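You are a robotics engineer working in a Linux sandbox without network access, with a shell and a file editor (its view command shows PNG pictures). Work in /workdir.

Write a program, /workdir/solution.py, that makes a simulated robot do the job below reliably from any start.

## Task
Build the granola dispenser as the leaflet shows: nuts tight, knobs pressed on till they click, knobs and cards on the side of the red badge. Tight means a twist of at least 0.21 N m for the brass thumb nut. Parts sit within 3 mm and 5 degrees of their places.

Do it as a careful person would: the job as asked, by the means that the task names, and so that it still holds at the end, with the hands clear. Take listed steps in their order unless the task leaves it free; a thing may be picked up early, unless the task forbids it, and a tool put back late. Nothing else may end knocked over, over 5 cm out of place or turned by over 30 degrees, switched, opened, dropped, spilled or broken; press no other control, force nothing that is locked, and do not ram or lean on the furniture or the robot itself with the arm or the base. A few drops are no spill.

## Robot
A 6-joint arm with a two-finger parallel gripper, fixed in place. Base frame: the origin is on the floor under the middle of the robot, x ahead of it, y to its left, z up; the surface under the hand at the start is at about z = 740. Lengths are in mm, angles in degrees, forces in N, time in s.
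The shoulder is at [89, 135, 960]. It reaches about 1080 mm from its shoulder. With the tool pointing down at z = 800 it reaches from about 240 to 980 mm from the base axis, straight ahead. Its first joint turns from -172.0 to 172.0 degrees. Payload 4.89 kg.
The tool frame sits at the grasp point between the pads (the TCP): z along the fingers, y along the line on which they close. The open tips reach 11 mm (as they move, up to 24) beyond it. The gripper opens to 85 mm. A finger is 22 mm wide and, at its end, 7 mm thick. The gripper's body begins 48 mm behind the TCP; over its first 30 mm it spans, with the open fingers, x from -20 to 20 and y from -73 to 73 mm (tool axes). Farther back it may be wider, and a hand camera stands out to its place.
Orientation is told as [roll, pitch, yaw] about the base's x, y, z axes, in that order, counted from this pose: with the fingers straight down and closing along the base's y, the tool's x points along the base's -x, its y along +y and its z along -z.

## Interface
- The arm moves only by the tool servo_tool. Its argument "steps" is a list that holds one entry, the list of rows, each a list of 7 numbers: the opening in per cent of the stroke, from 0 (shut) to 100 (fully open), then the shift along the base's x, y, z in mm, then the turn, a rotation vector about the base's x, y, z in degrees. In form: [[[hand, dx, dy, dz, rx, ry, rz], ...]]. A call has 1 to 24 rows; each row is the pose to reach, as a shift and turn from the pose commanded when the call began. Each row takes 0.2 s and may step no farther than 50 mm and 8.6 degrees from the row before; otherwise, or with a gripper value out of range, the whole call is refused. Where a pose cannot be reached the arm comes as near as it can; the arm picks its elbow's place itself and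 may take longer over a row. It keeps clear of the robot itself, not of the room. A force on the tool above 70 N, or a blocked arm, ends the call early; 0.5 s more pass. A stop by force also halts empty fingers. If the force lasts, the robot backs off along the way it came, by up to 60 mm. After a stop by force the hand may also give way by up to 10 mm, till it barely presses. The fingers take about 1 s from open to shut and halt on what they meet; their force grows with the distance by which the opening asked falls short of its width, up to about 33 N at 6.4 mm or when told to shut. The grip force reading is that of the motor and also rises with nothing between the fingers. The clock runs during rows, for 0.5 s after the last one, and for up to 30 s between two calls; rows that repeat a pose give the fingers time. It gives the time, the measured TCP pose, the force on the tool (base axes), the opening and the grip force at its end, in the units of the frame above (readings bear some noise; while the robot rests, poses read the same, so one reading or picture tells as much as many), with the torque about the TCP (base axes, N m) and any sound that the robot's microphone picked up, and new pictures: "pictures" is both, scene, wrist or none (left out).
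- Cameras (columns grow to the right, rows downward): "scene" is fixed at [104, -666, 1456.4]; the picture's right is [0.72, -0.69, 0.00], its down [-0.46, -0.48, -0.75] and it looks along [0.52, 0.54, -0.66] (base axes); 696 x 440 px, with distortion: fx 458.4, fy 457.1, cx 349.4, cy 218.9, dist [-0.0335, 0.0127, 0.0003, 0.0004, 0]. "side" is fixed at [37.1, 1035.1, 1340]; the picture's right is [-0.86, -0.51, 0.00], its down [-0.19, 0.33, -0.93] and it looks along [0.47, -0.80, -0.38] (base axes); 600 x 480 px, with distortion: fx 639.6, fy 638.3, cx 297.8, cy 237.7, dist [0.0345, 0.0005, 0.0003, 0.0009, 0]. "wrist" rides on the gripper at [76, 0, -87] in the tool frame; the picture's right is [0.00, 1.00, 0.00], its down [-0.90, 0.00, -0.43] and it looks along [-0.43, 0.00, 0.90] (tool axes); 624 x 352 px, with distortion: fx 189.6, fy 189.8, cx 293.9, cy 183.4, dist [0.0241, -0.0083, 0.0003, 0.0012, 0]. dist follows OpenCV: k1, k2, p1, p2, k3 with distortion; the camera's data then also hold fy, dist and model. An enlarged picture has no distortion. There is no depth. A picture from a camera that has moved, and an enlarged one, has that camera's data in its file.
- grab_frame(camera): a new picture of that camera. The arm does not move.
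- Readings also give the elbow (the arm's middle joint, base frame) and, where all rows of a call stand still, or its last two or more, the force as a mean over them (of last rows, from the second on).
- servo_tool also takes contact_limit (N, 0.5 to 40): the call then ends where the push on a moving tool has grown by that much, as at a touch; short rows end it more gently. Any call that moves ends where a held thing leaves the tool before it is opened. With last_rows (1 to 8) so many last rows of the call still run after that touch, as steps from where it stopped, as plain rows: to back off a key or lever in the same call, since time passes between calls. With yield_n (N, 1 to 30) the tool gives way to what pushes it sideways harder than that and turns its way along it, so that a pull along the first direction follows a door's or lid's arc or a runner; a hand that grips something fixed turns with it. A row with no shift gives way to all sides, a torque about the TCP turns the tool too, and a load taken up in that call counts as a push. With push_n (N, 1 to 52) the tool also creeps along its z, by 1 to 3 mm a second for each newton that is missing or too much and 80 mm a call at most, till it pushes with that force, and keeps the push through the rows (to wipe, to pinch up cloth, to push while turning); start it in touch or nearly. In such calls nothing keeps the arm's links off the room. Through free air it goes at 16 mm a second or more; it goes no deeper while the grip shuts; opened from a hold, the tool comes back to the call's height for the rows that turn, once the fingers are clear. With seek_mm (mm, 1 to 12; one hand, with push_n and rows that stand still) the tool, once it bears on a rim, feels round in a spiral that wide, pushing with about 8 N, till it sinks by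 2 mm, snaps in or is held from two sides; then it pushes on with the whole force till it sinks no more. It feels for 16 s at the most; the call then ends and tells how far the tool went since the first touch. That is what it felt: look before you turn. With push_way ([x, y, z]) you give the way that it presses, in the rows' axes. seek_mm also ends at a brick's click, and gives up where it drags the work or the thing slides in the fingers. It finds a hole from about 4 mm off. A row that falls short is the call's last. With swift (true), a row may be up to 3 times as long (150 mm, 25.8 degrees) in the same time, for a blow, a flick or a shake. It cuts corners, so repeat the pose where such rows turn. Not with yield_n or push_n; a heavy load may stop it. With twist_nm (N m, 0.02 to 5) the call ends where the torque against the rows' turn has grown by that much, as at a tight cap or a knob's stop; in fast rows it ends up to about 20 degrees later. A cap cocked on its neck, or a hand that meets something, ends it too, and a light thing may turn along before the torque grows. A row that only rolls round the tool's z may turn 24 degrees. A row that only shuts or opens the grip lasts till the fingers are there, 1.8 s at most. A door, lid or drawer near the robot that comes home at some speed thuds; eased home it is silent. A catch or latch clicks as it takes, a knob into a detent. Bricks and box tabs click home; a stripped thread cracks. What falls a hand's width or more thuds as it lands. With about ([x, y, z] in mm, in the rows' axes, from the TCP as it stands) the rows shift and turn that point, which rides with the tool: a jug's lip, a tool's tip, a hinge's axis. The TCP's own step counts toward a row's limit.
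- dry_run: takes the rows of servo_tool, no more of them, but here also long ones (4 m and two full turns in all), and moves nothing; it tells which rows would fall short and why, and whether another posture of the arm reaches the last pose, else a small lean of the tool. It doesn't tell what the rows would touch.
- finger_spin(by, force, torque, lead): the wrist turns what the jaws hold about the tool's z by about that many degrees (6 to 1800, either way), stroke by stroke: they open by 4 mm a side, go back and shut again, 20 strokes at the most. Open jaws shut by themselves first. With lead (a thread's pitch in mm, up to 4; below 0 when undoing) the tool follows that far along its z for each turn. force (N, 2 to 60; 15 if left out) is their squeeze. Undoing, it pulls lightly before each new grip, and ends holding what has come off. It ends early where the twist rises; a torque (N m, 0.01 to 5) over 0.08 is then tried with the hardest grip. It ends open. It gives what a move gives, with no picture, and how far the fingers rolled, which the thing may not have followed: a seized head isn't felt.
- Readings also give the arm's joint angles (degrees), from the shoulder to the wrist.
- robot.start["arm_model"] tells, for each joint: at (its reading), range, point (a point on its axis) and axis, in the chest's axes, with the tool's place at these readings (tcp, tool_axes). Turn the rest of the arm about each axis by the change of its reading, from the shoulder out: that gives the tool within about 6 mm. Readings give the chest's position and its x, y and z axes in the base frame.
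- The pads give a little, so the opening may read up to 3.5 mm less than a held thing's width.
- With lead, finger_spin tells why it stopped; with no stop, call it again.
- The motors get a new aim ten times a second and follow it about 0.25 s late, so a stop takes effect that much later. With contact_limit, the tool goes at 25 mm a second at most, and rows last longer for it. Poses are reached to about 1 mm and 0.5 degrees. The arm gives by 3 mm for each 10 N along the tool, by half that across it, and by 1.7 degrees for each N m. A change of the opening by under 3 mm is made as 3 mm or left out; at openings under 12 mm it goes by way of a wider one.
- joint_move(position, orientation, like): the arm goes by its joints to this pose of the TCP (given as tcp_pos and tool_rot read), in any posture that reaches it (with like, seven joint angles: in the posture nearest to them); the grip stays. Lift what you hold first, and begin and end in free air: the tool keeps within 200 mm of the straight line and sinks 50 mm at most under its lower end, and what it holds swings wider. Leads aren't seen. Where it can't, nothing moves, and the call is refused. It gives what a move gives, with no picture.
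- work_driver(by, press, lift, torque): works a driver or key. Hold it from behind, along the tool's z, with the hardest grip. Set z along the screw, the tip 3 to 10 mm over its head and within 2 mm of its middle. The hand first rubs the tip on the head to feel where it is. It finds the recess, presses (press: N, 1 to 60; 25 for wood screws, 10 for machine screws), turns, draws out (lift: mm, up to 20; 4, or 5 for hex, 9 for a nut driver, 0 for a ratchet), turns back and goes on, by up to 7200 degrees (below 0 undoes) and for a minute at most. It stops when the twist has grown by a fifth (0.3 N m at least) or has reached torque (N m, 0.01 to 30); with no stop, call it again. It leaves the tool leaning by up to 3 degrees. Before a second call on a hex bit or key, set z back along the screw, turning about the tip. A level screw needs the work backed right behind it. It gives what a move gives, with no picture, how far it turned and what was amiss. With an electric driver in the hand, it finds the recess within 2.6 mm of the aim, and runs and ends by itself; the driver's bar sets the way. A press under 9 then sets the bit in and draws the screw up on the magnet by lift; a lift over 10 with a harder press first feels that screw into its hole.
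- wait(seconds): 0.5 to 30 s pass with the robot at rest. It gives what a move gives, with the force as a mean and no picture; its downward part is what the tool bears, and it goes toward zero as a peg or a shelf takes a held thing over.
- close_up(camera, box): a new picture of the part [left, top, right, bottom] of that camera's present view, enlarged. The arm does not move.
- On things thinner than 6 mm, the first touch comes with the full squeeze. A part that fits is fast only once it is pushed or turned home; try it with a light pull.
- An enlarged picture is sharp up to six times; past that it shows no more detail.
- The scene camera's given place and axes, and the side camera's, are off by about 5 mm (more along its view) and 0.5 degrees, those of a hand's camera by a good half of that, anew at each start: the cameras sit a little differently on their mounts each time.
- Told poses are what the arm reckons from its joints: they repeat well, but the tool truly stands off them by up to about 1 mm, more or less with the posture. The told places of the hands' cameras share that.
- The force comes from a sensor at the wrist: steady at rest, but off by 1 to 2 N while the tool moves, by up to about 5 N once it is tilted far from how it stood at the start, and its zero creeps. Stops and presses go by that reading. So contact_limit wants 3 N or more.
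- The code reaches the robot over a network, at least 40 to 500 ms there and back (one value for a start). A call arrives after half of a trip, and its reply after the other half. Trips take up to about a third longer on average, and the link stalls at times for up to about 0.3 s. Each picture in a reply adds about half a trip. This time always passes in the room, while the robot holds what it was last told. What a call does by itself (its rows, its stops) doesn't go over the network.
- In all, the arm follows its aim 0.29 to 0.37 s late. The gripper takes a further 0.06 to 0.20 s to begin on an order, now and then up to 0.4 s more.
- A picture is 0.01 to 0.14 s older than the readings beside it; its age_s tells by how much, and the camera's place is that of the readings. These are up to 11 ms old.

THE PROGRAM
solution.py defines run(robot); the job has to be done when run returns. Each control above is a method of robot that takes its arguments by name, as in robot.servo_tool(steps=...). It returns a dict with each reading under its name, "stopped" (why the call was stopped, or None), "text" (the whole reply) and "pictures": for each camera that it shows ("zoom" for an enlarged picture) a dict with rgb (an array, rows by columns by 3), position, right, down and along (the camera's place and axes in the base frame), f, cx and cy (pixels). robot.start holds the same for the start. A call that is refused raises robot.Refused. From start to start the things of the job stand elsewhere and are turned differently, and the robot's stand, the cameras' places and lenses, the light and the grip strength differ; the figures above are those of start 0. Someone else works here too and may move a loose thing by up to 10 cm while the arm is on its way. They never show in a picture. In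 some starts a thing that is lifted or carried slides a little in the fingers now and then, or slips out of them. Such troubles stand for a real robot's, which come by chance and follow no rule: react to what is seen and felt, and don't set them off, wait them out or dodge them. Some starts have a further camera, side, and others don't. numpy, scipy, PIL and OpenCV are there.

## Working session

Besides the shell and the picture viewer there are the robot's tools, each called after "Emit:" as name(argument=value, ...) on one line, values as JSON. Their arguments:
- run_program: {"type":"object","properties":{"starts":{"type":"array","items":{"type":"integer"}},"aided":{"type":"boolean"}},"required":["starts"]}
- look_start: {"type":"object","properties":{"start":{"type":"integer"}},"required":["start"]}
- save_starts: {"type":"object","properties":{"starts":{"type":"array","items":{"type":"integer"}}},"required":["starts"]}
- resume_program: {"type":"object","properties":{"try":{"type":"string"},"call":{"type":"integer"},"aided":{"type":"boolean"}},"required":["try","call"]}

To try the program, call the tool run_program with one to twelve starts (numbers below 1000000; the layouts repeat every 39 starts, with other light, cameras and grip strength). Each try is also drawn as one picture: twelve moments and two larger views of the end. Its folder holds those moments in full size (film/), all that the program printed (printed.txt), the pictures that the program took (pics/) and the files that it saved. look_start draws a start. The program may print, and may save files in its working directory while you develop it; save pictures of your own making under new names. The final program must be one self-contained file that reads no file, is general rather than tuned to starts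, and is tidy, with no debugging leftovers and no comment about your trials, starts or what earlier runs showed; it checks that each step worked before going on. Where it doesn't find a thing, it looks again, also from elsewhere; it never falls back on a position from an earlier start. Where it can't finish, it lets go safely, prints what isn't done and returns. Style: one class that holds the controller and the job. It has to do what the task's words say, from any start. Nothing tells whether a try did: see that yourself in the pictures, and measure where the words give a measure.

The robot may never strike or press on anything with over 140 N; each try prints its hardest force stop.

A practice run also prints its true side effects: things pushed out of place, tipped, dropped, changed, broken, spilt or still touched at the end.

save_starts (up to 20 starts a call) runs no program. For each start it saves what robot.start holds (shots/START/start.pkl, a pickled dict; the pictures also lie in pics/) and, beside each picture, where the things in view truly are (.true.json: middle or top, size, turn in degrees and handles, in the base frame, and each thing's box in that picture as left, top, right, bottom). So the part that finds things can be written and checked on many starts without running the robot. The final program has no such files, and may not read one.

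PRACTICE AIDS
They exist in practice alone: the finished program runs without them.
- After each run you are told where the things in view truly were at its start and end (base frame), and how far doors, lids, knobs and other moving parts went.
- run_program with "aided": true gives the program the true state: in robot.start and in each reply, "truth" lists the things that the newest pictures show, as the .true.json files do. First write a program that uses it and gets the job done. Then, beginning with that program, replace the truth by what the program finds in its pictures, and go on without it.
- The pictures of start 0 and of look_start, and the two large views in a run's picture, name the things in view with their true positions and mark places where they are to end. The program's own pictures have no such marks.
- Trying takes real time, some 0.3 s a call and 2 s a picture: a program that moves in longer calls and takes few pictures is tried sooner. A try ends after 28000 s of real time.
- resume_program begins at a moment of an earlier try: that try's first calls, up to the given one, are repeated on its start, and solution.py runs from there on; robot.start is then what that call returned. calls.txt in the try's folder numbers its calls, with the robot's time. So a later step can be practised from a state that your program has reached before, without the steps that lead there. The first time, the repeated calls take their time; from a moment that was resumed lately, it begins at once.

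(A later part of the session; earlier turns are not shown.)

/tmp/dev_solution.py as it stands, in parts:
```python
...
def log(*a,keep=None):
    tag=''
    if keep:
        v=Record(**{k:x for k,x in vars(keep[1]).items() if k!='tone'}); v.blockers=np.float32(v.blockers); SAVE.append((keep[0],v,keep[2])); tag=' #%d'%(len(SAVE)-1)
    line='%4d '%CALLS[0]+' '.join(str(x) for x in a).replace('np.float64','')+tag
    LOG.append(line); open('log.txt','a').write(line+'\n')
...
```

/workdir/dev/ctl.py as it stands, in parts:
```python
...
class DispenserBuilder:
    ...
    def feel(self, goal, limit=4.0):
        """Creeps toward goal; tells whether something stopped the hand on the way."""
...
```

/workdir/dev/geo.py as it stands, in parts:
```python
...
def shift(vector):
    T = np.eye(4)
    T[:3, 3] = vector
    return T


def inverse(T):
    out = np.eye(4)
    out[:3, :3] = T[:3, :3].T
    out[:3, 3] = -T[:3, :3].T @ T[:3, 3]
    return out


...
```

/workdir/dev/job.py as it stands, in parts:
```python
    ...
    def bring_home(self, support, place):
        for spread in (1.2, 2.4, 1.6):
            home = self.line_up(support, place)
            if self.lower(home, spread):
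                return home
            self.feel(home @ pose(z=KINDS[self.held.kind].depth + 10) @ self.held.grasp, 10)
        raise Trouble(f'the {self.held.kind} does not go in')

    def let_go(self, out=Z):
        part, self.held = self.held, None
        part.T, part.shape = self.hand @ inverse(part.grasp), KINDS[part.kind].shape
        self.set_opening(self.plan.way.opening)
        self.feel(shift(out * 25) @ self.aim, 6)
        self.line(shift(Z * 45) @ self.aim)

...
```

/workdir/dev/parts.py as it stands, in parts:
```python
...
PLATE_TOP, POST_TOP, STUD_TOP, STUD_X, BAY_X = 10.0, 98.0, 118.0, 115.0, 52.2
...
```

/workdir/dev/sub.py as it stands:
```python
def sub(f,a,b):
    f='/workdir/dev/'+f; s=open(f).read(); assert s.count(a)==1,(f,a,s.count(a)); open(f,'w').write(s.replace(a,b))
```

```bash
cd /workdir/dev && sed -n 255,618p job.py
```

```text
                    gain -= self.comfort(start, [0 * Z] + steps[:count], (Z * 40, steps[count - 1] + Z * 40), 0, boxes) / 3
                    best, most = ((start, steps[count - 1]), gain) if gain > most else (best, most)
        return best

    # ------------------------------------------------------------ picking up

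    def sighted(self, thing, afar):
        """Corrects the thing's place from a new picture; tells whether it is there and faces as was thought."""
        view = self.look_at(thing)
        if not self.measure(thing, [view], 7 if afar else 2.5):
            return False
        self.sort_cards()
        if afar and thing.kind == 'hopper' and tilt_of(thing.T) < UPRIGHT:
            before, thing.T = thing.T, facing('hopper', thing.T, [view])[0]
            return abs(wrap(yaw_of(thing.T) - yaw_of(before))) < 45
        return True

    def take(self, part, plan):
        """Takes the part up as planned."""
        log('TAKE', part.kind, fmt(part.T), 'lean %.0f -> %.0f' % (tilt_of(part.T @ plan.grasp), tilt_of(plan.goal @ plan.grasp)), 'to tilt %.0f' % tilt_of(plan.goal), plan.goal[:2, 3], 'cost %.1f' % plan.total, 'PARK' * part.parked, 'width', plan.way.width, 't', self.reply['t'])  # dev
        self.plan, mark = plan, part if part.slot is None else self.all('holder')[0]

        def off(distance):
            return shift(plan.come * distance) @ part.T @ plan.meet

        self.travel(off(plan.hover), plan.way.opening)
        if self.sighted(mark, afar=True):
            self.line(off(plan.hover))
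            if not self.feel(off(plan.near), 5) and self.sighted(mark, afar=False):
                self.line(off(plan.near))
                if not self.feel(off(0), 5) and self.grip(part, plan.way):
                    self.feel(shift(Z * (KINDS[part.kind].depth * (part.kind == 'card') + 12)) @ self.aim, 15)
                    self.line(shift(plan.come * 30) @ self.aim, 12)
                    return
            self.blocked.append(off(0))
            self.set_opening(plan.way.opening)
            self.line(shift(plan.come * (plan.hover - (self.aim - off(0))[:3, 3] @ plan.come)) @ self.aim)
        mark.doubtful, mark.parked, mark.likely = True, False, ()
        raise Trouble(f'the {part.kind} could not be picked up')

    def grip(self, part, way):
        """Shuts the fingers on the part and notes how it sits in them; tells whether they have it."""
        card, squeezed = part.kind == 'card', part.kind == 'seal' and way.width > 20
        if card and way.width > 20 and self.feel(shift(Z * -4) @ self.aim, 3):
            self.line(shift(Z * 0.9) @ self.aim)
        self.set_opening(way.width - 7 if squeezed else 0)
        log('   grip', self.width, self.reply['finger_force'], self.force)  # dev
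        if not -3.6 < self.width - way.width + 6 * squeezed < 1.6 or self.width < EMPTY:
            return False
        if squeezed:
            part.shape = placed(part.shape, way.T @ np.diag([1, self.width / way.width, 1, 1]) @ inverse(way.T))
        turned = self.plan.meet @ inverse(self.plan.grasp)
        part.T = part.T @ turned
        view = self.look_at(part)
        free = (1,) if part.slot is not None else (1, 5) if part.kind == 'catcher' else None
        self.measure(part, [view], 2.5 + abs(yaw_of(turned)) / 8, free)
        part.likely, part.slot = [self.plan.goal] * (part.kind != 'knob') + [part.T] * card, None
        part.grasp, part.width, self.held = inverse(part.T) @ view.hand, self.width, part
        log('   grasp off plan', fmt(inverse(self.plan.grasp) @ part.grasp))  # dev
        part.look, part.clarity = self.seen_in_hand(view, inverse(part.grasp))
        if tilt_of(view.hand) > 20 and part.clarity > 0.7 and part.kind in ('chute', 'housing', 'seal', 'lid'):
            part.grasp = inverse(part.look)         # a slanting view depends too much on the table's height
        self.sort_cards()
        return True

    def seen_in_hand(self, view, guess, reach=1.5, free=(0, 1, 2, 4, 5)):
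        """The held part's pose in the hand's frame as this view shows it, and how well it shows it."""
        free = [way for way in free if way or self.held.kind != 'wheel']      # too little of it shows to tell its distance
        pads = pose(z=8 - tip_reach(self.width)) @ turn(Y * np.degrees(np.arctan2(guess[0, 2], guess[2, 2])))
        form = placed(self.held.shape, inverse(pads) @ guess)
        view.blockers = apply(view.hand, view.fingers)
        moved, score = fit(form, view.hand @ pads, [view], reach, free, 1.5 * reach)
        seen = inverse(view.hand) @ moved @ inverse(pads) @ guess
        log('   in hand', fmt(inverse(view.hand @ pads) @ moved), round(score, 2), keep=(self.held.shape, view, view.hand @ seen))  # dev
        return seen, score

    def follow_slide(self, view):
        """Notes where the held part has slid to if that suits the view clearly better; returns how well it is seen."""
        part = self.held
        fixed = (1,) if part.kind == 'lid' else (1, 5)      # the pads fix these ways; a lid can turn on its round handle
        seen, score = part.look, self.seen_in_hand(view, part.look, free=fixed)[1]
        for free in (None, (0, 2, 4), (0, 2, 5)):
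            if not free or score < max(SURE, part.clarity - 0.08):
                other, better = self.seen_in_hand(view, self.seen_in_hand(view, part.look, 9, free)[0] if free else part.look)
                across = np.linalg.norm((inverse(part.look) @ other @ part.grasp)[:2, 3] - part.grasp[:2, 3])
                if better > score + 0.04 + 0.05 * np.sqrt(across):
                    seen, score = other, better
        if score >= SURE - 0.1:
            part.grasp, part.look = part.grasp @ part.look @ inverse(seen), seen
        return score

    def keep_hold(self, view):
        """Makes sure that the held part is still in the fingers, and follows it if it has slid there."""
        part = self.held
        if part.doubtful and self.width > EMPTY:
            return
        there = abs(self.width - part.width) < 1.5
        if there and not (part.kind == 'card' and part.width < 20):
            there = self.follow_slide(view) >= SURE + 0.1 or part.kind != 'seal'
        part.T = view.hand @ inverse(part.grasp)
        if not there:
            part.doubtful, part.parked, part.shape = True, False, KINDS[part.kind].shape
            self.set_opening(0)
            self.held = part if self.width > EMPTY else None
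            raise Trouble(f'the {part.kind} slipped {"in" if self.held else "out of"} the fingers')

    # ------------------------------------------------------------ putting down

    def line_up(self, support, place):
        """Brings the held part to 4 mm before its way in; returns its pose when home."""
        part, out = self.held, (support.T @ place)[:3, 2]
        depth, measured = KINDS[part.kind].depth, support.kind in ('stand', 'housing', 'hopper', 'wheel')
        over = shift(out * (depth + 30)) @ support.T @ place @ part.grasp
        aside = shift(unit(over[:3, 0] * (1, 1, 0)) * 45) @ over
        room = self.room(aside, self.width, self.obstacles(), moved_balls(inverse(part.grasp), part_balls(part.kind)))
        self.travel(aside if not measured and room and min(room) > 8 else over)
        view = self.look_at(part, support)
        self.keep_hold(view)
        if not measured:
            self.measure(support, [view])
        back = shift(support.T[:3, 1] * 4 * (part.kind == 'lid'))
        self.line(back @ shift(out * (depth + 30)) @ support.T @ place @ part.grasp, 15)
        self.feel(back @ shift(out * (depth + 4)) @ support.T @ place @ part.grasp)
        self.keep_hold(self.look_at(part))
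        return support.T @ place

    def offset_from(self, home):
        """Where the held part is, in the frame of its pose when home."""
        return (inverse(home) @ self.hand @ inverse(self.held.grasp))[:3, 3]

    def lower(self, home, spread):
        """Feels the held part's way in, following slopes and trying round where it meets a rim; tells whether it is in."""
        part, out = self.held, home[:3, 2]
        depth = KINDS[part.kind].depth
        past = {'card': -0.5, 'knob': 7}.get(part.kind, 2.5)
        enough = {'card': 12, 'knob': 7}.get(part.kind, np.clip(0.3 * depth, 1.3, 3.5))
        clear = depth + 3
        for probe in SLIT_PROBES if part.kind == 'card' else spread * PROBES:
            self.line(home @ shift(probe + Z * clear) @ part.grasp, 3)
            free = self.force
            for _ in range(4):
                self.feel(home @ shift(probe - Z * past) @ part.grasp)
                log('   short', self.offset_from(home), (self.force - free) @ home[:3, :3])  # dev
                if self.offset_from(home)[2] < enough:
                    return True
                push = (self.force - free) @ home[:3, :3] * (1, 1, 0)
                if np.linalg.norm(push) < 1.2:
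                    break
                probe = probe + 0.5 * unit(push)
                self.servo([shift(home[:3, :3] @ unit(push) * 0.5) @ self.aim])
            clear = min(clear, self.offset_from(home)[2] + 3 + 3 * (part.kind == 'knob'))
            self.feel(shift(out * 3) @ self.aim, 10)
        return False

    def bring_home(self, support, place):
        for spread in (1.2, 2.4, 1.6):
            home = self.line_up(support, place)
            if self.lower(home, spread):
                return home
            self.feel(home @ pose(z=KINDS[self.held.kind].depth + 10) @ self.held.grasp, 10)
        raise Trouble(f'the {self.held.kind} does not go in')

    def let_go(self, out=Z):
        part, self.held = self.held, None
        part.T, part.shape = self.hand @ inverse(part.grasp), KINDS[part.kind].shape
        self.set_opening(self.plan.way.opening)
        self.feel(shift(out * 25) @ self.aim, 6)
        self.line(shift(Z * 45) @ self.aim)

    def put_down(self, goal):
        """Sets the held part down on the table in this pose; from a tilted one it topples and has to be found again."""
        part = self.held
        self.travel(shift(Z * 45) @ goal @ part.grasp)
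        self.keep_hold(self.look_at(part))
        self.line(shift(Z * 40) @ goal @ part.grasp)
        self.feel(shift(Z * -6) @ goal @ part.grasp, 3)
        part.doubtful, part.likely = part.doubtful or tilt_of(goal) > UPRIGHT or part.kind in ('card', 'hopper'), ()
        self.let_go(Z if tilt_of(goal) < UPRIGHT else self.hand[:3, 2])
        if not part.doubtful:
            part.T = pose(*part.T[:2, 3], self.table, yaw_of(part.T))

    def drag(self, part, start, step):
        """Draws the part over the table under the finger tips; it then has to be found again."""
        log('DRAG', part.kind, fmt(start), step)  # dev
        self.travel(shift(Z * 40) @ start, 0)
        push = max(1, 4 + self.force[2])
        self.feel(shift(Z * -10) @ start, 3)
        shares = np.clip(np.arange(-5, 19) / 18, 0, 1)
        self.servo([shift(step * share) @ self.aim for share in shares], push_n=push, push_way=[0, 0, -1])
        self.aim = self.hand.copy()
        log('   dragged', fmt(self.hand), self.force)  # dev
        part.T, part.doubtful, part.parked, part.likely = shift((self.hand - start)[:3, 3] * (1, 1, 0)) @ part.T, True, False, ()
        self.feel(shift(Z * 45) @ self.aim, 12)

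    def seat(self, support, place):
        """Lowers the held part into its place and lets go."""
        self.bring_home(support, place)
        self.let_go()

    def screw_on(self, support, place):
        """Sets the held nut on its stud and turns it tight."""
        nut, home, turned = self.held, self.bring_home(support, place), 0
        self.held = None
        for by, torque in TIGHTENING:
            turned += self.spin(by=by, torque=torque, lead=PITCH)
            tight = 'torque' in (self.reply['stopped'] or '')
            if tight:
                break
            self.feel(home @ pose(z=-min(NUT_TRAVEL, PITCH * turned / 360)) @ self.plan.grasp, 10)
        if tight and turned > 1500:
            self.line(shift(Z * 70) @ self.aim)
            return
        if tight:
            self.spin(by=-(turned + 300), lead=-PITCH)
            self.set_opening(self.plan.way.opening)
        nut.T, nut.doubtful = home, True
        self.line(shift(Z * 70) @ self.aim)
        raise Trouble('the nut did not run down its thread')

    def spin(self, **how):
        """Turns what is between the fingers; returns how far they rolled."""
        reply = self.note(self.robot.finger_spin(force=20, **how))
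        log('   spin', self.hand[:3, 3], reply['fingers rolled'], reply['stopped'], reply['moment'])  # dev
        self.aim, self.opening = self.hand.copy(), max(self.width, 36)
        return reply['fingers rolled']

    def press_on(self, support, place):
        """Presses the held knob on its spindle till it clicks, and draws the wheel back to the middle of its play."""
        home = self.bring_home(support, place)
        for limit in (4, 6, 8, 10, None):
            if 'snap' in self.reply['text']:
                break
            if limit is None:
                self.feel(home @ pose(z=KNOB_DEPTH + 10) @ self.held.grasp, 15)
                raise Trouble('the knob did not click')
            self.feel(home @ pose(z=-7) @ self.held.grasp, limit)
            log('   short', self.offset_from(home), self.force)  # dev
        self.feel(shift(home[:3, 2] * WHEEL_PLAY / 2) @ self.aim, 5)
        self.shaken = True
        log('   back', self.offset_from(home), self.force)  # dev
        self.let_go(self.hand[:3, 2])

    def locate(self, support, plan):
        """Measures a support that is hard to see past a held part, while the hand is still empty."""
        yaw = yaw_of(plan.goal @ plan.grasp)
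        if support.kind == 'stand':
            if not self.locate_stand(yaw, 4):
                support.doubtful = True
                raise Trouble('the stand is not where it was')
        elif support.kind in ('housing', 'hopper'):
            top = apply(support.T, Z * support.boxes[0][3])
            views = self.scan([(top, 150, yaw + more) for more in (-60, 60, 0)], points_of(support))
            self.measure(support, views, 2.5, least=FAINT)
        elif support.kind == 'wheel':
            self.travel(plan.goal @ pose(z=KNOB_DEPTH + 4) @ plan.grasp, plan.way.opening)
            self.measure(support, [self.look_at(support)], 2.5, (0, 2))
            self.line(shift(Z * 40) @ self.aim @ pose(z=25))

    def fit_in(self, part, plan, support, place):
        """Takes the part as planned, builds it in at that place on its support and makes sure that it is there."""
        spot, fasten = inverse(support.T) @ plan.goal, {'nut': self.screw_on, 'knob': self.press_on}.get(part.kind)
        self.locate(support, plan)
        self.take(part, plan)
        (fasten or self.seat)(support, spot)
        settle_in(part, support.T @ place)
        seen = fasten or self.measure(part, [self.look_at(part)])
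        if not seen or part.kind == 'catcher' and not in_place(part, support.T @ place):
            part.shape, part.built, part.doubtful = KINDS[part.kind].shape, False, True
            raise Trouble(f'the {part.kind} is not seen in its place')

    # ------------------------------------------------------------ the job

    def tidy_up(self):
        """Puts down what is still in the hand after some trouble, finds what is missing and sees to the stand's place."""
        if self.held:
            self.keep_hold(self.look_at(self.held))
            plan = self.plan_parking(self.held, [Record(way=self.plan.way, grasp=self.held.grasp, cost=0)])
            if plan is None:
                raise Trouble(f'no room to put the {self.held.kind} down')
            self.put_down(plan.goal)
        for thing in self.things:
            if thing.doubtful:
                self.look_for(thing)
        if self.shaken and ('bridge', 0) in self.built:
            self.locate_stand(self.heading, 14)
        self.shaken = False

    def plan_without(self, part, home, things):
        """A plan to build the part in or else to stand it up in the open, as it would be with these things gone."""
        kept, self.things = self.things, [t for t in self.things if not any(t is gone for gone in things)]
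        ready = part.parked and abs(tilt_of(part.T) - 90 * (part.kind == 'knob')) < UPRIGHT
        plan = self.plan_building(part, home) or (None if ready else self.plan_parking(part, lying_holds(part)))
        self.things = kept
        return plan

    def make_way(self, part, home):
        """Stands the part up where there is room to take it, or moves a loose part out of the way, or drags it out."""
        loose = [t for t in self.others(part) if t.kind in KIT and KINDS[t.kind].pinches and not t.built]
        loose.sort(key=lambda thing: min(apart(thing.T, part.T), apart(thing.T, home)))
        thing, plan = part, self.plan_without(part, home, [])
        if plan is None:
            needed = loose[:5] if self.plan_without(part, home, loose[:5]) else []
            for spare in needed[::-1]:
                fewer = [t for t in needed if t is not spare]
                needed = fewer if self.plan_without(part, home, fewer) else needed
            thing, plan = next(((t, plan) for t in needed for plan in [self.plan_parking(t, lying_holds(t), part, t)] if plan), (part, None))
        if plan:
            thing.parked = True
            self.take(thing, plan)
            return self.put_down(plan.goal)
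        plan = self.plan_dragging(part)
        if plan is None:
            raise Impasse(f'the {part.kind} is out of reach')
        return self.drag(part, *plan)

    def step(self, name, side, on, place):
        """Does one step of the leaflet, or what is needed before it can be done."""
        support, stand = self.support(on, side), self.built['stand', 0]
        home = support.T @ place
        parts = sorted((part for part in self.all(name) if not part.built and part.side != -side or not side),
                       key=lambda part: -side * (inverse(stand.T) @ part.T)[0, 3])
        parts = [part for part in parts if part.likely or tilt_of(part.T) > UPRIGHT] or parts
        part = parts[0]
        if name in ('nut', 'knob') or not in_place(part, home):
            part, plan = next(((part, plan) for part in parts for plan in [self.plan_building(part, home)] if plan), (part, None))
            if plan is None:
                return self.make_way(part, home)
            self.fit_in(part, plan, support, place)
        else:
            settle_in(part, home)
        self.built[name, side] = part

    def build(self):
        """Goes through the leaflet, trying each step again after trouble."""
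        for name, side, on, place in STEPS:
            if (name, side) not in self.built: checkpoint(self, name, side)  # dev
            for _ in range(ATTEMPTS):
                if (name, side) not in self.built:
                    try:
                        self.tidy_up()
                        self.step(name, side, on, place)
                    except Trouble as trouble:
                        log('TROUBLE', trouble); checkpoint(self, 'tr', CALLS[0], 0)  # dev
                        print(f'While fitting the {name}: {trouble}.')
                        self.shaken = True
            if (name, side) not in self.built:
                raise Impasse(f'the {name} could not be fitted')

    def withdraw(self):
        """Lets go of anything still held, after setting it on what is below, and takes the hand away."""
        if self.held:
            while not self.feel(shift(Z * -40) @ self.aim) and self.aim[2, 3] > self.table:
                continue
            self.let_go()
        self.travel(pose(*self.arm.root[:2], self.table, self.heading) @ pose(450, 0, 480))

    def run(self):
        for stage in (lambda: (self.prepare(), self.build()), self.withdraw):
            try:
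                stage()
            except (Trouble, Impasse, self.robot.Refused) as trouble:
                print(f'Stopped: {trouble}.')
        undone = [f'{SIDES[side]}{name}' for name, side, _, _ in STEPS if (name, side) not in self.built]
        print('Not done: ' + ', '.join(undone) + '.' if undone else 'The dispenser is built.')
```

```bash
cd /workdir/dev && cat ctl.py; cat t37.py
```

```text
from find import *


TABLE = 740.0                   # the table's height until it has been measured
RANGE = 1200.0                  # the table is mapped so far from the robot
SKY = 110.0                     # all that is loose is lower than this
SURE = 0.52                     # the share of its edges that a thing has to show
FAINT = 0.38                    # the same for a pale or clear thing
FAINTEST = 0.31                 # the same for a fallen thing
EMPTY = 1.0                     # shut fingers with nothing between them read less than this
PROBES = np.array([0 * X] + [pose(yaw=yaw)[:3, 0] for yaw in range(0, 360, 60)])
SIDESTEPS = [pose(yaw=yaw)[:3, 0] * size for size in (15, 35, 70) for yaw in range(0, 360, 45)]
SLIT_PROBES = [Y * y for y in (0, 0.8, -0.8, 1.6, -1.6, 2.4, -2.4)]
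# Turns and the twists to stop at: all are above the 0.21 N m needed, the later ones within reach of a weak grip.
TIGHTENING = (240, 0.3), (1000, 0.3), (1000, 0.3), (300, 0.28), (300, 0.26), (500, 0.25), (1000, 0.24), (1000, 0.24)
ATTEMPTS = 12
SIDES = {-1: 'left ', 0: '', 1: 'right '}
LEANS = (0, 15, -15, 25, -25, 35, -35, 45, -45, 55, -55)


class Trouble(Exception):
    """A step did not work out."""


class Impasse(Exception):
    """The job can't go on."""


class DispenserBuilder:
    """Drives the arm and builds the granola dispenser."""

    def __init__(self, robot):
        self.robot = robot
        self.arm = arm_of(robot.start['arm_model'], np.array(robot.start['chest position']))
        self.note(robot.start)
        self.aim = self.hand.copy()
        self.opening = self.width
        self.lens = view_of(robot.start['pictures']['wrist'])
        self.mount = inverse(self.hand) @ self.lens.told
        self.correction = np.eye(4)
        self.table = TABLE
        scene = view_of(robot.start['pictures']['scene'])
        self.heading = np.degrees(np.arctan2(*landing(scene, scene.T[None, :3, 2], TABLE)[0, ::-1]))
        self.things = [thing_of('stranger', pose(z=TABLE, yaw=self.heading), boxes=[(600, 1200, 0, 290, 860, 0)])]
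        self.held = self.origin = self.top = self.plan = None
        self.built, self.blocked, self.shaken = {}, [], False

    # ------------------------------------------------------------ moving

    def note(self, reply):
        self.hand = shift(reply['tcp_pos'])
        self.hand[:3, :3] = Rotation.from_euler('xyz', reply['tool_rot'], degrees=True).as_matrix()
        self.width, self.force = reply['width'], np.array(reply['ft_force'])
        self.reply = reply
        return reply

    def servo(self, poses, **options):
        """Sends the hand through these poses; returns why it stopped early, or None."""
        while poses:
            rows = []
            for T in poses[:24]:
                rotvec = rotvec_of(T @ inverse(self.aim))
                if np.linalg.norm(rotvec) > 165:
                    break
                rows.append([self.opening / 0.85, *(T[:3, 3] - self.aim[:3, 3]), *rotvec])
            rows = np.round(rows, 3)
            rows[:, 0] = np.clip(rows[:, 0], 0, 100)
            reply = self.note(self.robot.servo_tool(steps=[rows.tolist()], pictures='none', **options))
            if reply['stopped']:
                log('   stop', 'touch' if 'as was asked' in reply['stopped'] else reply['stopped'], self.force, *heard(reply))  # dev
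                self.aim = self.hand.copy()
                if self.held and 'left the tool' in reply['stopped']:
                    self.note(self.robot.wait(seconds=0.5))
                    self.keep_hold(self.look_at(self.held))
                return reply['stopped']
            if heard(reply): log('   heard', heard(reply))  # dev
            self.aim, poses = poses[len(rows) - 1], poses[len(rows):]
        return None

    def ends(self, goal):
        a, b = coordinates(self.aim), coordinates(goal)
        b[5] = a[5] + wrap(b[5] - a[5])
        return a, b

    def glide(self, poses):
        """A move through free air; the aim learns from where the hand comes to rest."""
        stopped = self.servo(poses + poses[-1:])
        if stopped:
            raise Trouble('the arm was stopped: ' + stopped)
        a, b = self.ends(self.hand)
        self.aim = pose_at(a + (b - a) * (1 if abs(b - a).max() > 2.5 else 0.25))

    def line(self, goal, step=30.0):
        self.glide([pose_at(c) for c in eased(*self.ends(drawn_in(self.arm, goal)), step)])

    def feel(self, goal, limit=4.0):
        """Creeps toward goal; tells whether something stopped the hand on the way."""
        for _ in range(3):
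            a, b = self.ends(goal)
            count = int(np.clip(max(np.linalg.norm(b[:3] - a[:3]), np.linalg.norm(b[3:] - a[3:])) / 2, 1, 24))
            stopped = self.servo([pose_at(c) for c in np.linspace(a, b, count + 1)[1:]], contact_limit=limit)
            if stopped and "row's line" in stopped:
                way = b[:3] - a[:3]
                self.aim = pose_at(a + (b - a) * ((self.hand[:3, 3] - a[:3]) @ way) / max(way @ way, 1))
            if stopped or np.linalg.norm((self.hand - goal)[:3, 3]) < 5 + 0.3 * limit:
                return bool(stopped)
            log('   fell short', fmt(inverse(goal) @ self.hand), self.reply['text'][-400:])  # dev
            self.aim = self.hand.copy()
        return True

    def set_opening(self, width):
        self.opening = width
        if self.servo([self.aim]):
            self.servo([self.aim] * 5)

    # ------------------------------------------------------------ finding clear ways

    def others(self, *but):
        """The things whose places are known, but for these."""
        return [t for t in self.things if not t.doubtful and not any(t is other for other in but)]

    def obstacles(self, *but):
        return boxes_of(self.others(self.held, *but))

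    def room(self, hand, width, boxes, load=None, floor=0.0):
        """Least gaps of the pads, the hand with its load and the arm to the boxes and the table; None if out of reach."""
        arm = posture(self.arm, hand)
        if arm is None:
            return None
        balls = np.vstack([moved_balls(hand, hand_balls(width))] + ([] if load is None else [moved_balls(hand, load)]) + [arm.balls])
        gap = np.minimum(gaps(balls, boxes), balls[:, 2] - balls[:, 3] - self.table - floor)
        return gap[:24].min(), gap[24:-len(arm.balls)].min(), gap[-len(arm.balls):].min()

    def route(self, start, goal, width, load=None, sidesteps=SIDESTEPS):
        """Corners of a clear way from start to goal: aside if need be, up, across above all that is loose, and down."""
        boxes = self.obstacles()
        a, b = coordinates(start), coordinates(goal)
        ends = [self.room(T, width, boxes, load) for T in (start, goal)]
        if ends[1] is None:
            return None
        need = [min(end) - 1 if end else -np.inf for end in ends]
        arms = [posture(self.arm, T) for T in (start, goal)]
        expected = wrap(b[5] - a[5]) if arms[0] is None else (arms[1].joints - arms[0].joints) @ (1, 0, 0, 0, 0, -1)
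        b[5] = a[5] + expected + wrap(b[5] - a[5] - expected)

        def clear(p, q, least, floor=0.0):
            count = 2 + int(np.linalg.norm(q[:3] - p[:3]) / 15 + (np.linalg.norm(q[3:5] - p[3:5]) + abs(q[5] - p[5])) / 8)
            rooms = (self.room(pose_at(c), width, boxes, load, floor) for c in np.linspace(q, p, count)[:-1])
            return least == -np.inf or all(room is not None and min(room) >= least for room in rooms)

        def raised(c, height):
            top = drawn_in(self.arm, shift(Z * max(height - c[2], 0)) @ pose_at(c), 250)
            return np.r_[top[:3, 3], c[3:]]

        for least in (20, 8):
            for height in np.arange(min(a[2], b[2]), self.table + 560, 20):
                over_a, over_b = raised(a, height), raised(b, height)
                middle = raised((over_a + over_b) / 2, height)
                for way in ([over_a, over_b], [over_a, middle, over_b]):
                    if all(clear(p, q, least, SKY - 10) and clear(p, p, least, SKY - 10) for p, q in zip(way, way[1:])) \
                            and clear(a, over_a, min(need[0], 4)) and clear(over_b, b, min(need[1], 4)):
                        return [a] + way + [b]
        for step in sidesteps:
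            aside = a + np.r_[step, 0, 0, 0]
            if clear(a, aside, min(need[0], 4)) and clear(aside, raised(aside, a[2] + 150), 4):
                rest = self.route(pose_at(aside), goal, width, load, ())
                return rest and [a] + rest
        return None

    def travel(self, goal, opening=None):
        """Takes the hand, and what it holds, to goal by a clear way."""
        width = self.width if opening is None else max(opening, self.width)
        load = self.held and moved_balls(inverse(self.held.grasp), part_balls(self.held.kind))
        goal = drawn_in(self.arm, goal)
        corners = self.route(self.aim, goal, width, load)
        if corners is None:
            raise Trouble('no clear way for the arm')
        legs = [[pose_at(c) for c in eased(p, q, 30 if self.held else 42)] for p, q in zip(corners, corners[1:]) if abs(q - p).max() > 1e-6]
        if opening is not None and opening != self.opening:
            if self.aim[2, 3] < self.table + 280 and len(legs) > 1:
                self.glide(legs.pop(0))
            self.opening = opening
        self.glide(sum(legs, []) or [goal])

    # ------------------------------------------------------------ looking

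    def look(self, points=None):
        """A picture from the hand's camera, enlarged to these points or to the part that the fingers leave free."""
        size = np.array(self.lens.size)
        if points is None:
            middle, half = np.array([self.lens.c[0], size[1] / 4 + 10]), size / 4
        else:
            self.lens.T = self.hand @ self.mount @ self.correction
            pixels = np.clip(project(self.lens, points), 0, size)
            half = size / 2 * np.clip(((np.ptp(pixels, axis=0) + 16) / size).max(), 1 / 6, 1)
            middle = np.clip((pixels.min(0) + pixels.max(0)) / 2, half, size - half)
        box = [int(v) for v in np.r_[middle - half, middle + half]]
        view = view_of(self.robot.close_up(camera='wrist', box=box)['pictures']['zoom'])
        view.hand, view.fingers = view.T @ inverse(self.mount), hand_faces(self.width)
        view.hand[:3, 3] = self.hand[:3, 3]
        view.told = view.hand @ self.mount
        view.T = view.told @ self.correction
        view.blockers = apply(view.hand, view.fingers)
        if self.held:
            self.held.T = view.hand @ inverse(self.held.grasp)
        return view

    def look_at(self, *things):
        if self.held:
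            self.held.T = self.hand @ inverse(self.held.grasp)
        return self.look(np.vstack([points_of(thing) for thing in things]))

    def screen(self, view, thing):
        """Tells the view what may hide this thing."""
        near = [t for t in self.others(thing) if t.shape and apart(t.T, thing.T) < 170 and (t.kind, thing.kind) != ('stand', 'stud')]
        view.blockers = np.concatenate([apply(view.hand, view.fingers)] + [apply(t.T, t.shape.faces) for t in near])
        return view

    def measure(self, thing, views, reach=3.0, free=None, least=SURE):
        """Corrects the place of a thing from these views; tells whether they show it there."""
        views, fallen = [self.screen(view, thing) for view in views], tilt_of(thing.T) > UPRIGHT and not thing.built
        turns = fallen or KINDS[thing.kind].period and not (thing.kind == 'wheel' and thing.built)
        T, score = (fit_lying if fallen else fit)(thing.shape, thing.T, views, reach, free or (FLAT if turns else (0, 1)))
        log('   measure', thing.kind, 'moved', fmt(inverse(thing.T) @ T), round(score, 2), keep=views and (thing.shape, views[-1], T))  # dev
        seen = score >= (FAINTEST if fallen else FAINT if thing.kind == 'hopper' else least)
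        if seen:
            thing.T = T
        return seen

    def vantage(self, point, height, yaw=0.0, tilt=0.0):
        """A pose from which the camera sees the point from that height, as nearly from above as the arm allows."""
        inward = np.cross(unit((point - self.arm.root) * (1, 1, 0)), Z)
        boxes = self.obstacles()
        for rise, slant in itertools.product((0, 60, 130), range(0, 50, 4)):
            hand = (shift(point) @ turn(inward * slant) @ pose(yaw=yaw) @ turn(Y * tilt)
                    @ pose(z=(height + rise) / np.cos(np.radians(slant))) @ turn(Y * 5) @ shift(-self.mount[:3, 3]))
            room = self.room(hand, self.width, boxes, floor=SKY - 10)
            if room and min(room) > 20 and posture(self.arm, hand).joints[2] > 25:
                return hand
        return None

    def scan(self, sights, points=None):
        """Pictures from all of these vantages (point, height, yaw, tilt) that the arm can get to."""
        views = []
        for sight in sights:
            hand = self.vantage(*sight)
            if hand is not None and self.route(self.aim, hand, self.width) is not None:
                self.travel(hand, 0)
                views.append(self.look(points))
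        return views
from load import *
for d in sorted(glob.glob('/workdir/runs/%s*'%sys.argv[1])):
    j=load(os.path.basename(d)+'/ck_lid1.pkl'); S=j.built['stand',0].T
    s=d[-3:]+' stand %.1f %.1f %.1f |'%(*S[:2,3],yaw_of(S))
    for side in (-1,1):
        axis=(S@pose(side*BAY_X))[:2,3]
        for k in ('chute','housing','seal','hopper','lid'):
            if (k,side) in j.built: s+=' %s %.1f,%.1f'%(k[:2],*(j.built[k,side].T[:2,3]-axis))
        s+=' |'
    print(s)
```

```bash
cd /workdir/dev && grep -n -A16 "^STEPS" parts.py; grep -n -A10 "^def settle_in\|^def in_place" *.py | grep -v "^t[0-9]" | head -40; python3 t37.py 054; cat head.txt
```

```text
194:STEPS = [('catcher', 0, 'stand', pose(z=11)), ('bridge', 0, 'stand', pose(z=POST_TOP))] + [
195-    (name, side, on, pose(side * x) @ place) for name, on, x, place in (
196-        ('nut', 'stud', 0, pose(z=STUD_TOP - 2.4)),
197-        ('chute', 'bridge', BAY_X, pose(z=-12.4)),
198-        ('housing', 'chute', 0, pose(z=28.9)),
199-        ('wheel', 'housing', 0, pose(z=32.6 - AXLE_HEIGHT)),
200-        ('knob', 'wheel', 0, pose(0, KNOB_DEPTH - SPINDLE_END, AXLE_HEIGHT) @ turn(X * 90)),
201-        ('seal', 'housing', 0, pose(z=54.7)),
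202-        ('hopper', 'seal', 0, pose(z=1.8)),
203-        ('card', 'hopper', 0, pose(0, -48.3, 76)),
204-        ('lid', 'hopper', 0, pose(z=97))) for side in (-1, 1)]
body.py:232:def settle_in(part, home):
body.py-233-    """Notes that the part is built in, where a wheel may turn on its axle and a hopper may rock on its seal."""
body.py-234-    part.T, part.built = home @ pose(z=-NUT_TRAVEL * (part.kind == 'nut')), True
body.py-235-    part.shape = {'wheel': wheel_shape(whole=False), 'hopper': rim_shape()}.get(part.kind, part.shape)
body.py-236-
body.py-237-
body.py:238:def in_place(part, home):
body.py-239-    """Whether the part is in that pose, or in one that is as good."""
body.py-240-    off, period = inverse(home) @ part.T, KINDS[part.kind].period
body.py-241-    turned = abs(wrap(yaw_of(off), 180 if part.kind == 'card' else period)) if period else 0
body.py-242-    return np.linalg.norm(middle_of(part.shape, off) - middle_of(part.shape)) < 2.5 and max(tilt_of(off), turned) < 3.5
--
e4.py:95:def in_place(part, home):
e4.py-96-    """Whether the part is in that pose, or in one that is as good."""
e4.py-97-    off, period = inverse(home) @ part.T, KINDS[part.kind].period
e4.py-98-    turned = abs(wrap(yaw_of(off), 180 if part.kind == 'card' else period)) if period else 0
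e4.py-99-    return np.linalg.norm(middle_of(part.shape, off) - middle_of(part.shape)) < 2.5 and max(tilt_of(off), turned) < 3.5
e4.py-100-''')
e4.py-101-sub('body.py','''def part_balls(name):''','''@functools.cache
e4.py-102-def part_balls(name):''')
e4.py-103-sub('body.py','''def hand_balls(width):''','''@functools.lru_cache(16)
e4.py-104-def hand_balls(width):''')
e4.py-105-s=open('find.py').read(); a=s.index('def laid('); b=s.index('def colour_on(')
232 stand 745.2 -149.3 -89.9 | ch -0.2,-0.0 ho -0.3,1.8 se -0.4,1.3 ho -0.3,1.7 li 0.2,1.6 | ch 0.1,-0.0 ho 1.8,1.0 se 1.7,1.2 ho -0.2,1.5 |
233 stand 845.5 -49.8 -90.0 | ch 0.2,0.1 ho -0.4,-1.4 se -0.7,-1.9 ho -0.7,-1.4 li -0.6,-1.5 | ch 0.1,0.1 ho 1.9,-0.8 se 1.8,-0.6 ho 1.5,-0.7 |
234 stand 743.6 -50.1 -89.9 | ch 0.1,0.1 ho 2.0,-1.6 se 2.3,-1.9 ho 1.8,-1.4 li 2.6,-1.2 | ch 0.2,0.1 ho 1.4,-0.3 se 1.3,-1.0 ho 1.7,-0.8 |
235 stand 795.3 -100.2 -90.0 | ch 0.4,-0.1 ho 1.3,-0.4 se 1.3,-1.6 ho 0.5,-1.5 li 0.5,-1.2 | ch -0.9,0.4 ho -0.9,-0.1 se -0.8,-0.6 ho -0.2,-1.7 |
236 stand 795.2 -99.9 -90.0 | ch -0.4,-0.1 ho -1.2,-0.4 se -1.7,-1.5 ho -1.9,-0.5 li -1.8,-0.7 | ch -1.5,0.4 ho -0.8,-0.2 se -1.3,-0.7 ho -1.5,-2.1 |
237 stand 845.4 -49.9 -90.0 | ch 0.5,-0.3 ho 0.8,0.7 se 0.5,0.2 ho 0.9,0.4 li 1.8,-0.2 | ch 0.6,0.7 ho 1.0,1.1 se 1.2,1.1 ho 1.3,1.4 |
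238 stand 844.7 -149.5 -89.9 | ch 0.9,0.5 ho 2.1,-0.3 se 1.6,-0.8 ho 2.0,-0.3 li 1.8,-0.7 | ch -0.4,0.1 ho 1.8,-0.5 se 1.9,-1.3 ho 2.0,-1.4 |
239 stand 795.3 -0.4 -89.9 | ch 0.1,-0.1 ho 1.4,-0.3 se 0.4,-0.9 ho 0.5,-1.4 li 0.7,-1.4 | ch 1.2,0.4 ho 0.2,0.1 se 0.1,-0.7 ho -0.1,-1.0 |
240 stand 794.1 -49.8 -90.1 | ch -0.1,-0.3 ho 1.1,-1.6 se 1.1,-3.2 ho 0.1,-3.3 li 0.8,-3.0 | ch -0.0,-0.3 ho 1.0,-1.3 se 0.4,-1.8 ho 1.8,-3.1 |
241 stand 795.2 -49.7 -90.0 | ch 0.7,-1.3 ho 0.6,-1.3 se 0.4,-0.7 ho 0.0,-0.8 li 1.0,-1.0 | ch 1.2,-0.6 ho 1.8,-1.3 se 2.0,-1.5 ho 2.6,-1.6 |
242 stand 794.6 -99.6 -90.0 | ch 1.0,0.1 ho 2.1,0.5 se 1.7,0.0 ho 1.6,0.9 li 1.7,0.8 | ch -0.0,0.1 ho 1.4,-0.3 se 1.7,-1.0 ho 2.0,-1.2 |
243 stand 844.9 0.1 -89.9 | ch -0.0,0.1 ho 1.5,-0.2 se 1.3,-0.5 ho 1.3,-0.2 li 1.9,-0.6 | ch -0.0,0.1 ho 2.3,0.9 se 2.2,0.7 ho 2.1,0.6 |
"""Builds the granola dispenser from the kit on the table, in the leaflet's order.

The parts are found by fitting models of their edges to pictures from the hand's camera. Each one is measured again
before it is gripped, watched in the fingers, felt into its seat and checked there. What has been moved or has fallen
is looked for, stood up if need be, and fitted after all.
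"""
```

```bash
cd /workdir/dev && mkdir -p bak54 && cp geo.py parts.py body.py find.py ctl.py job.py bak54/ && cat > e5.py <<'EOF'
from sub import sub
sub('job.py','''        """Lowers the held part into its place and lets go."""
        self.bring_home(support, place)
        self.let_go()
''','''        """Lowers the held part into its place, nudges it toward the bay's axis so that plays don't add up, and lets go."""
        home, stand = self.bring_home(support, place), self.built['stand', 0].T
        if self.held.kind in ('housing', 'seal', 'hopper', 'lid'):
            x, y = (inverse(stand) @ home)[:2, 3]
            nudge = np.clip(0.7 * np.array([np.sign(x) * BAY_X - x, -y, 0]), -1.5, 1.5)
            log('   nudge', nudge)  # dev
            self.feel(shift(stand[:3, :3] @ nudge) @ self.aim, 3)
        self.let_go()
''')
EOF
python3 e5.py && sh mk.sh && ls RESUME EXP.py DROP 2>&1 | wc -l; grep -n "WHEEL_PLAY =" parts.py
```

```text
3
8:AXLE_HEIGHT, SPINDLE_END, KNOB_DEPTH, WHEEL_PLAY = 19.2, 54.2, 11.2, 4.4
```

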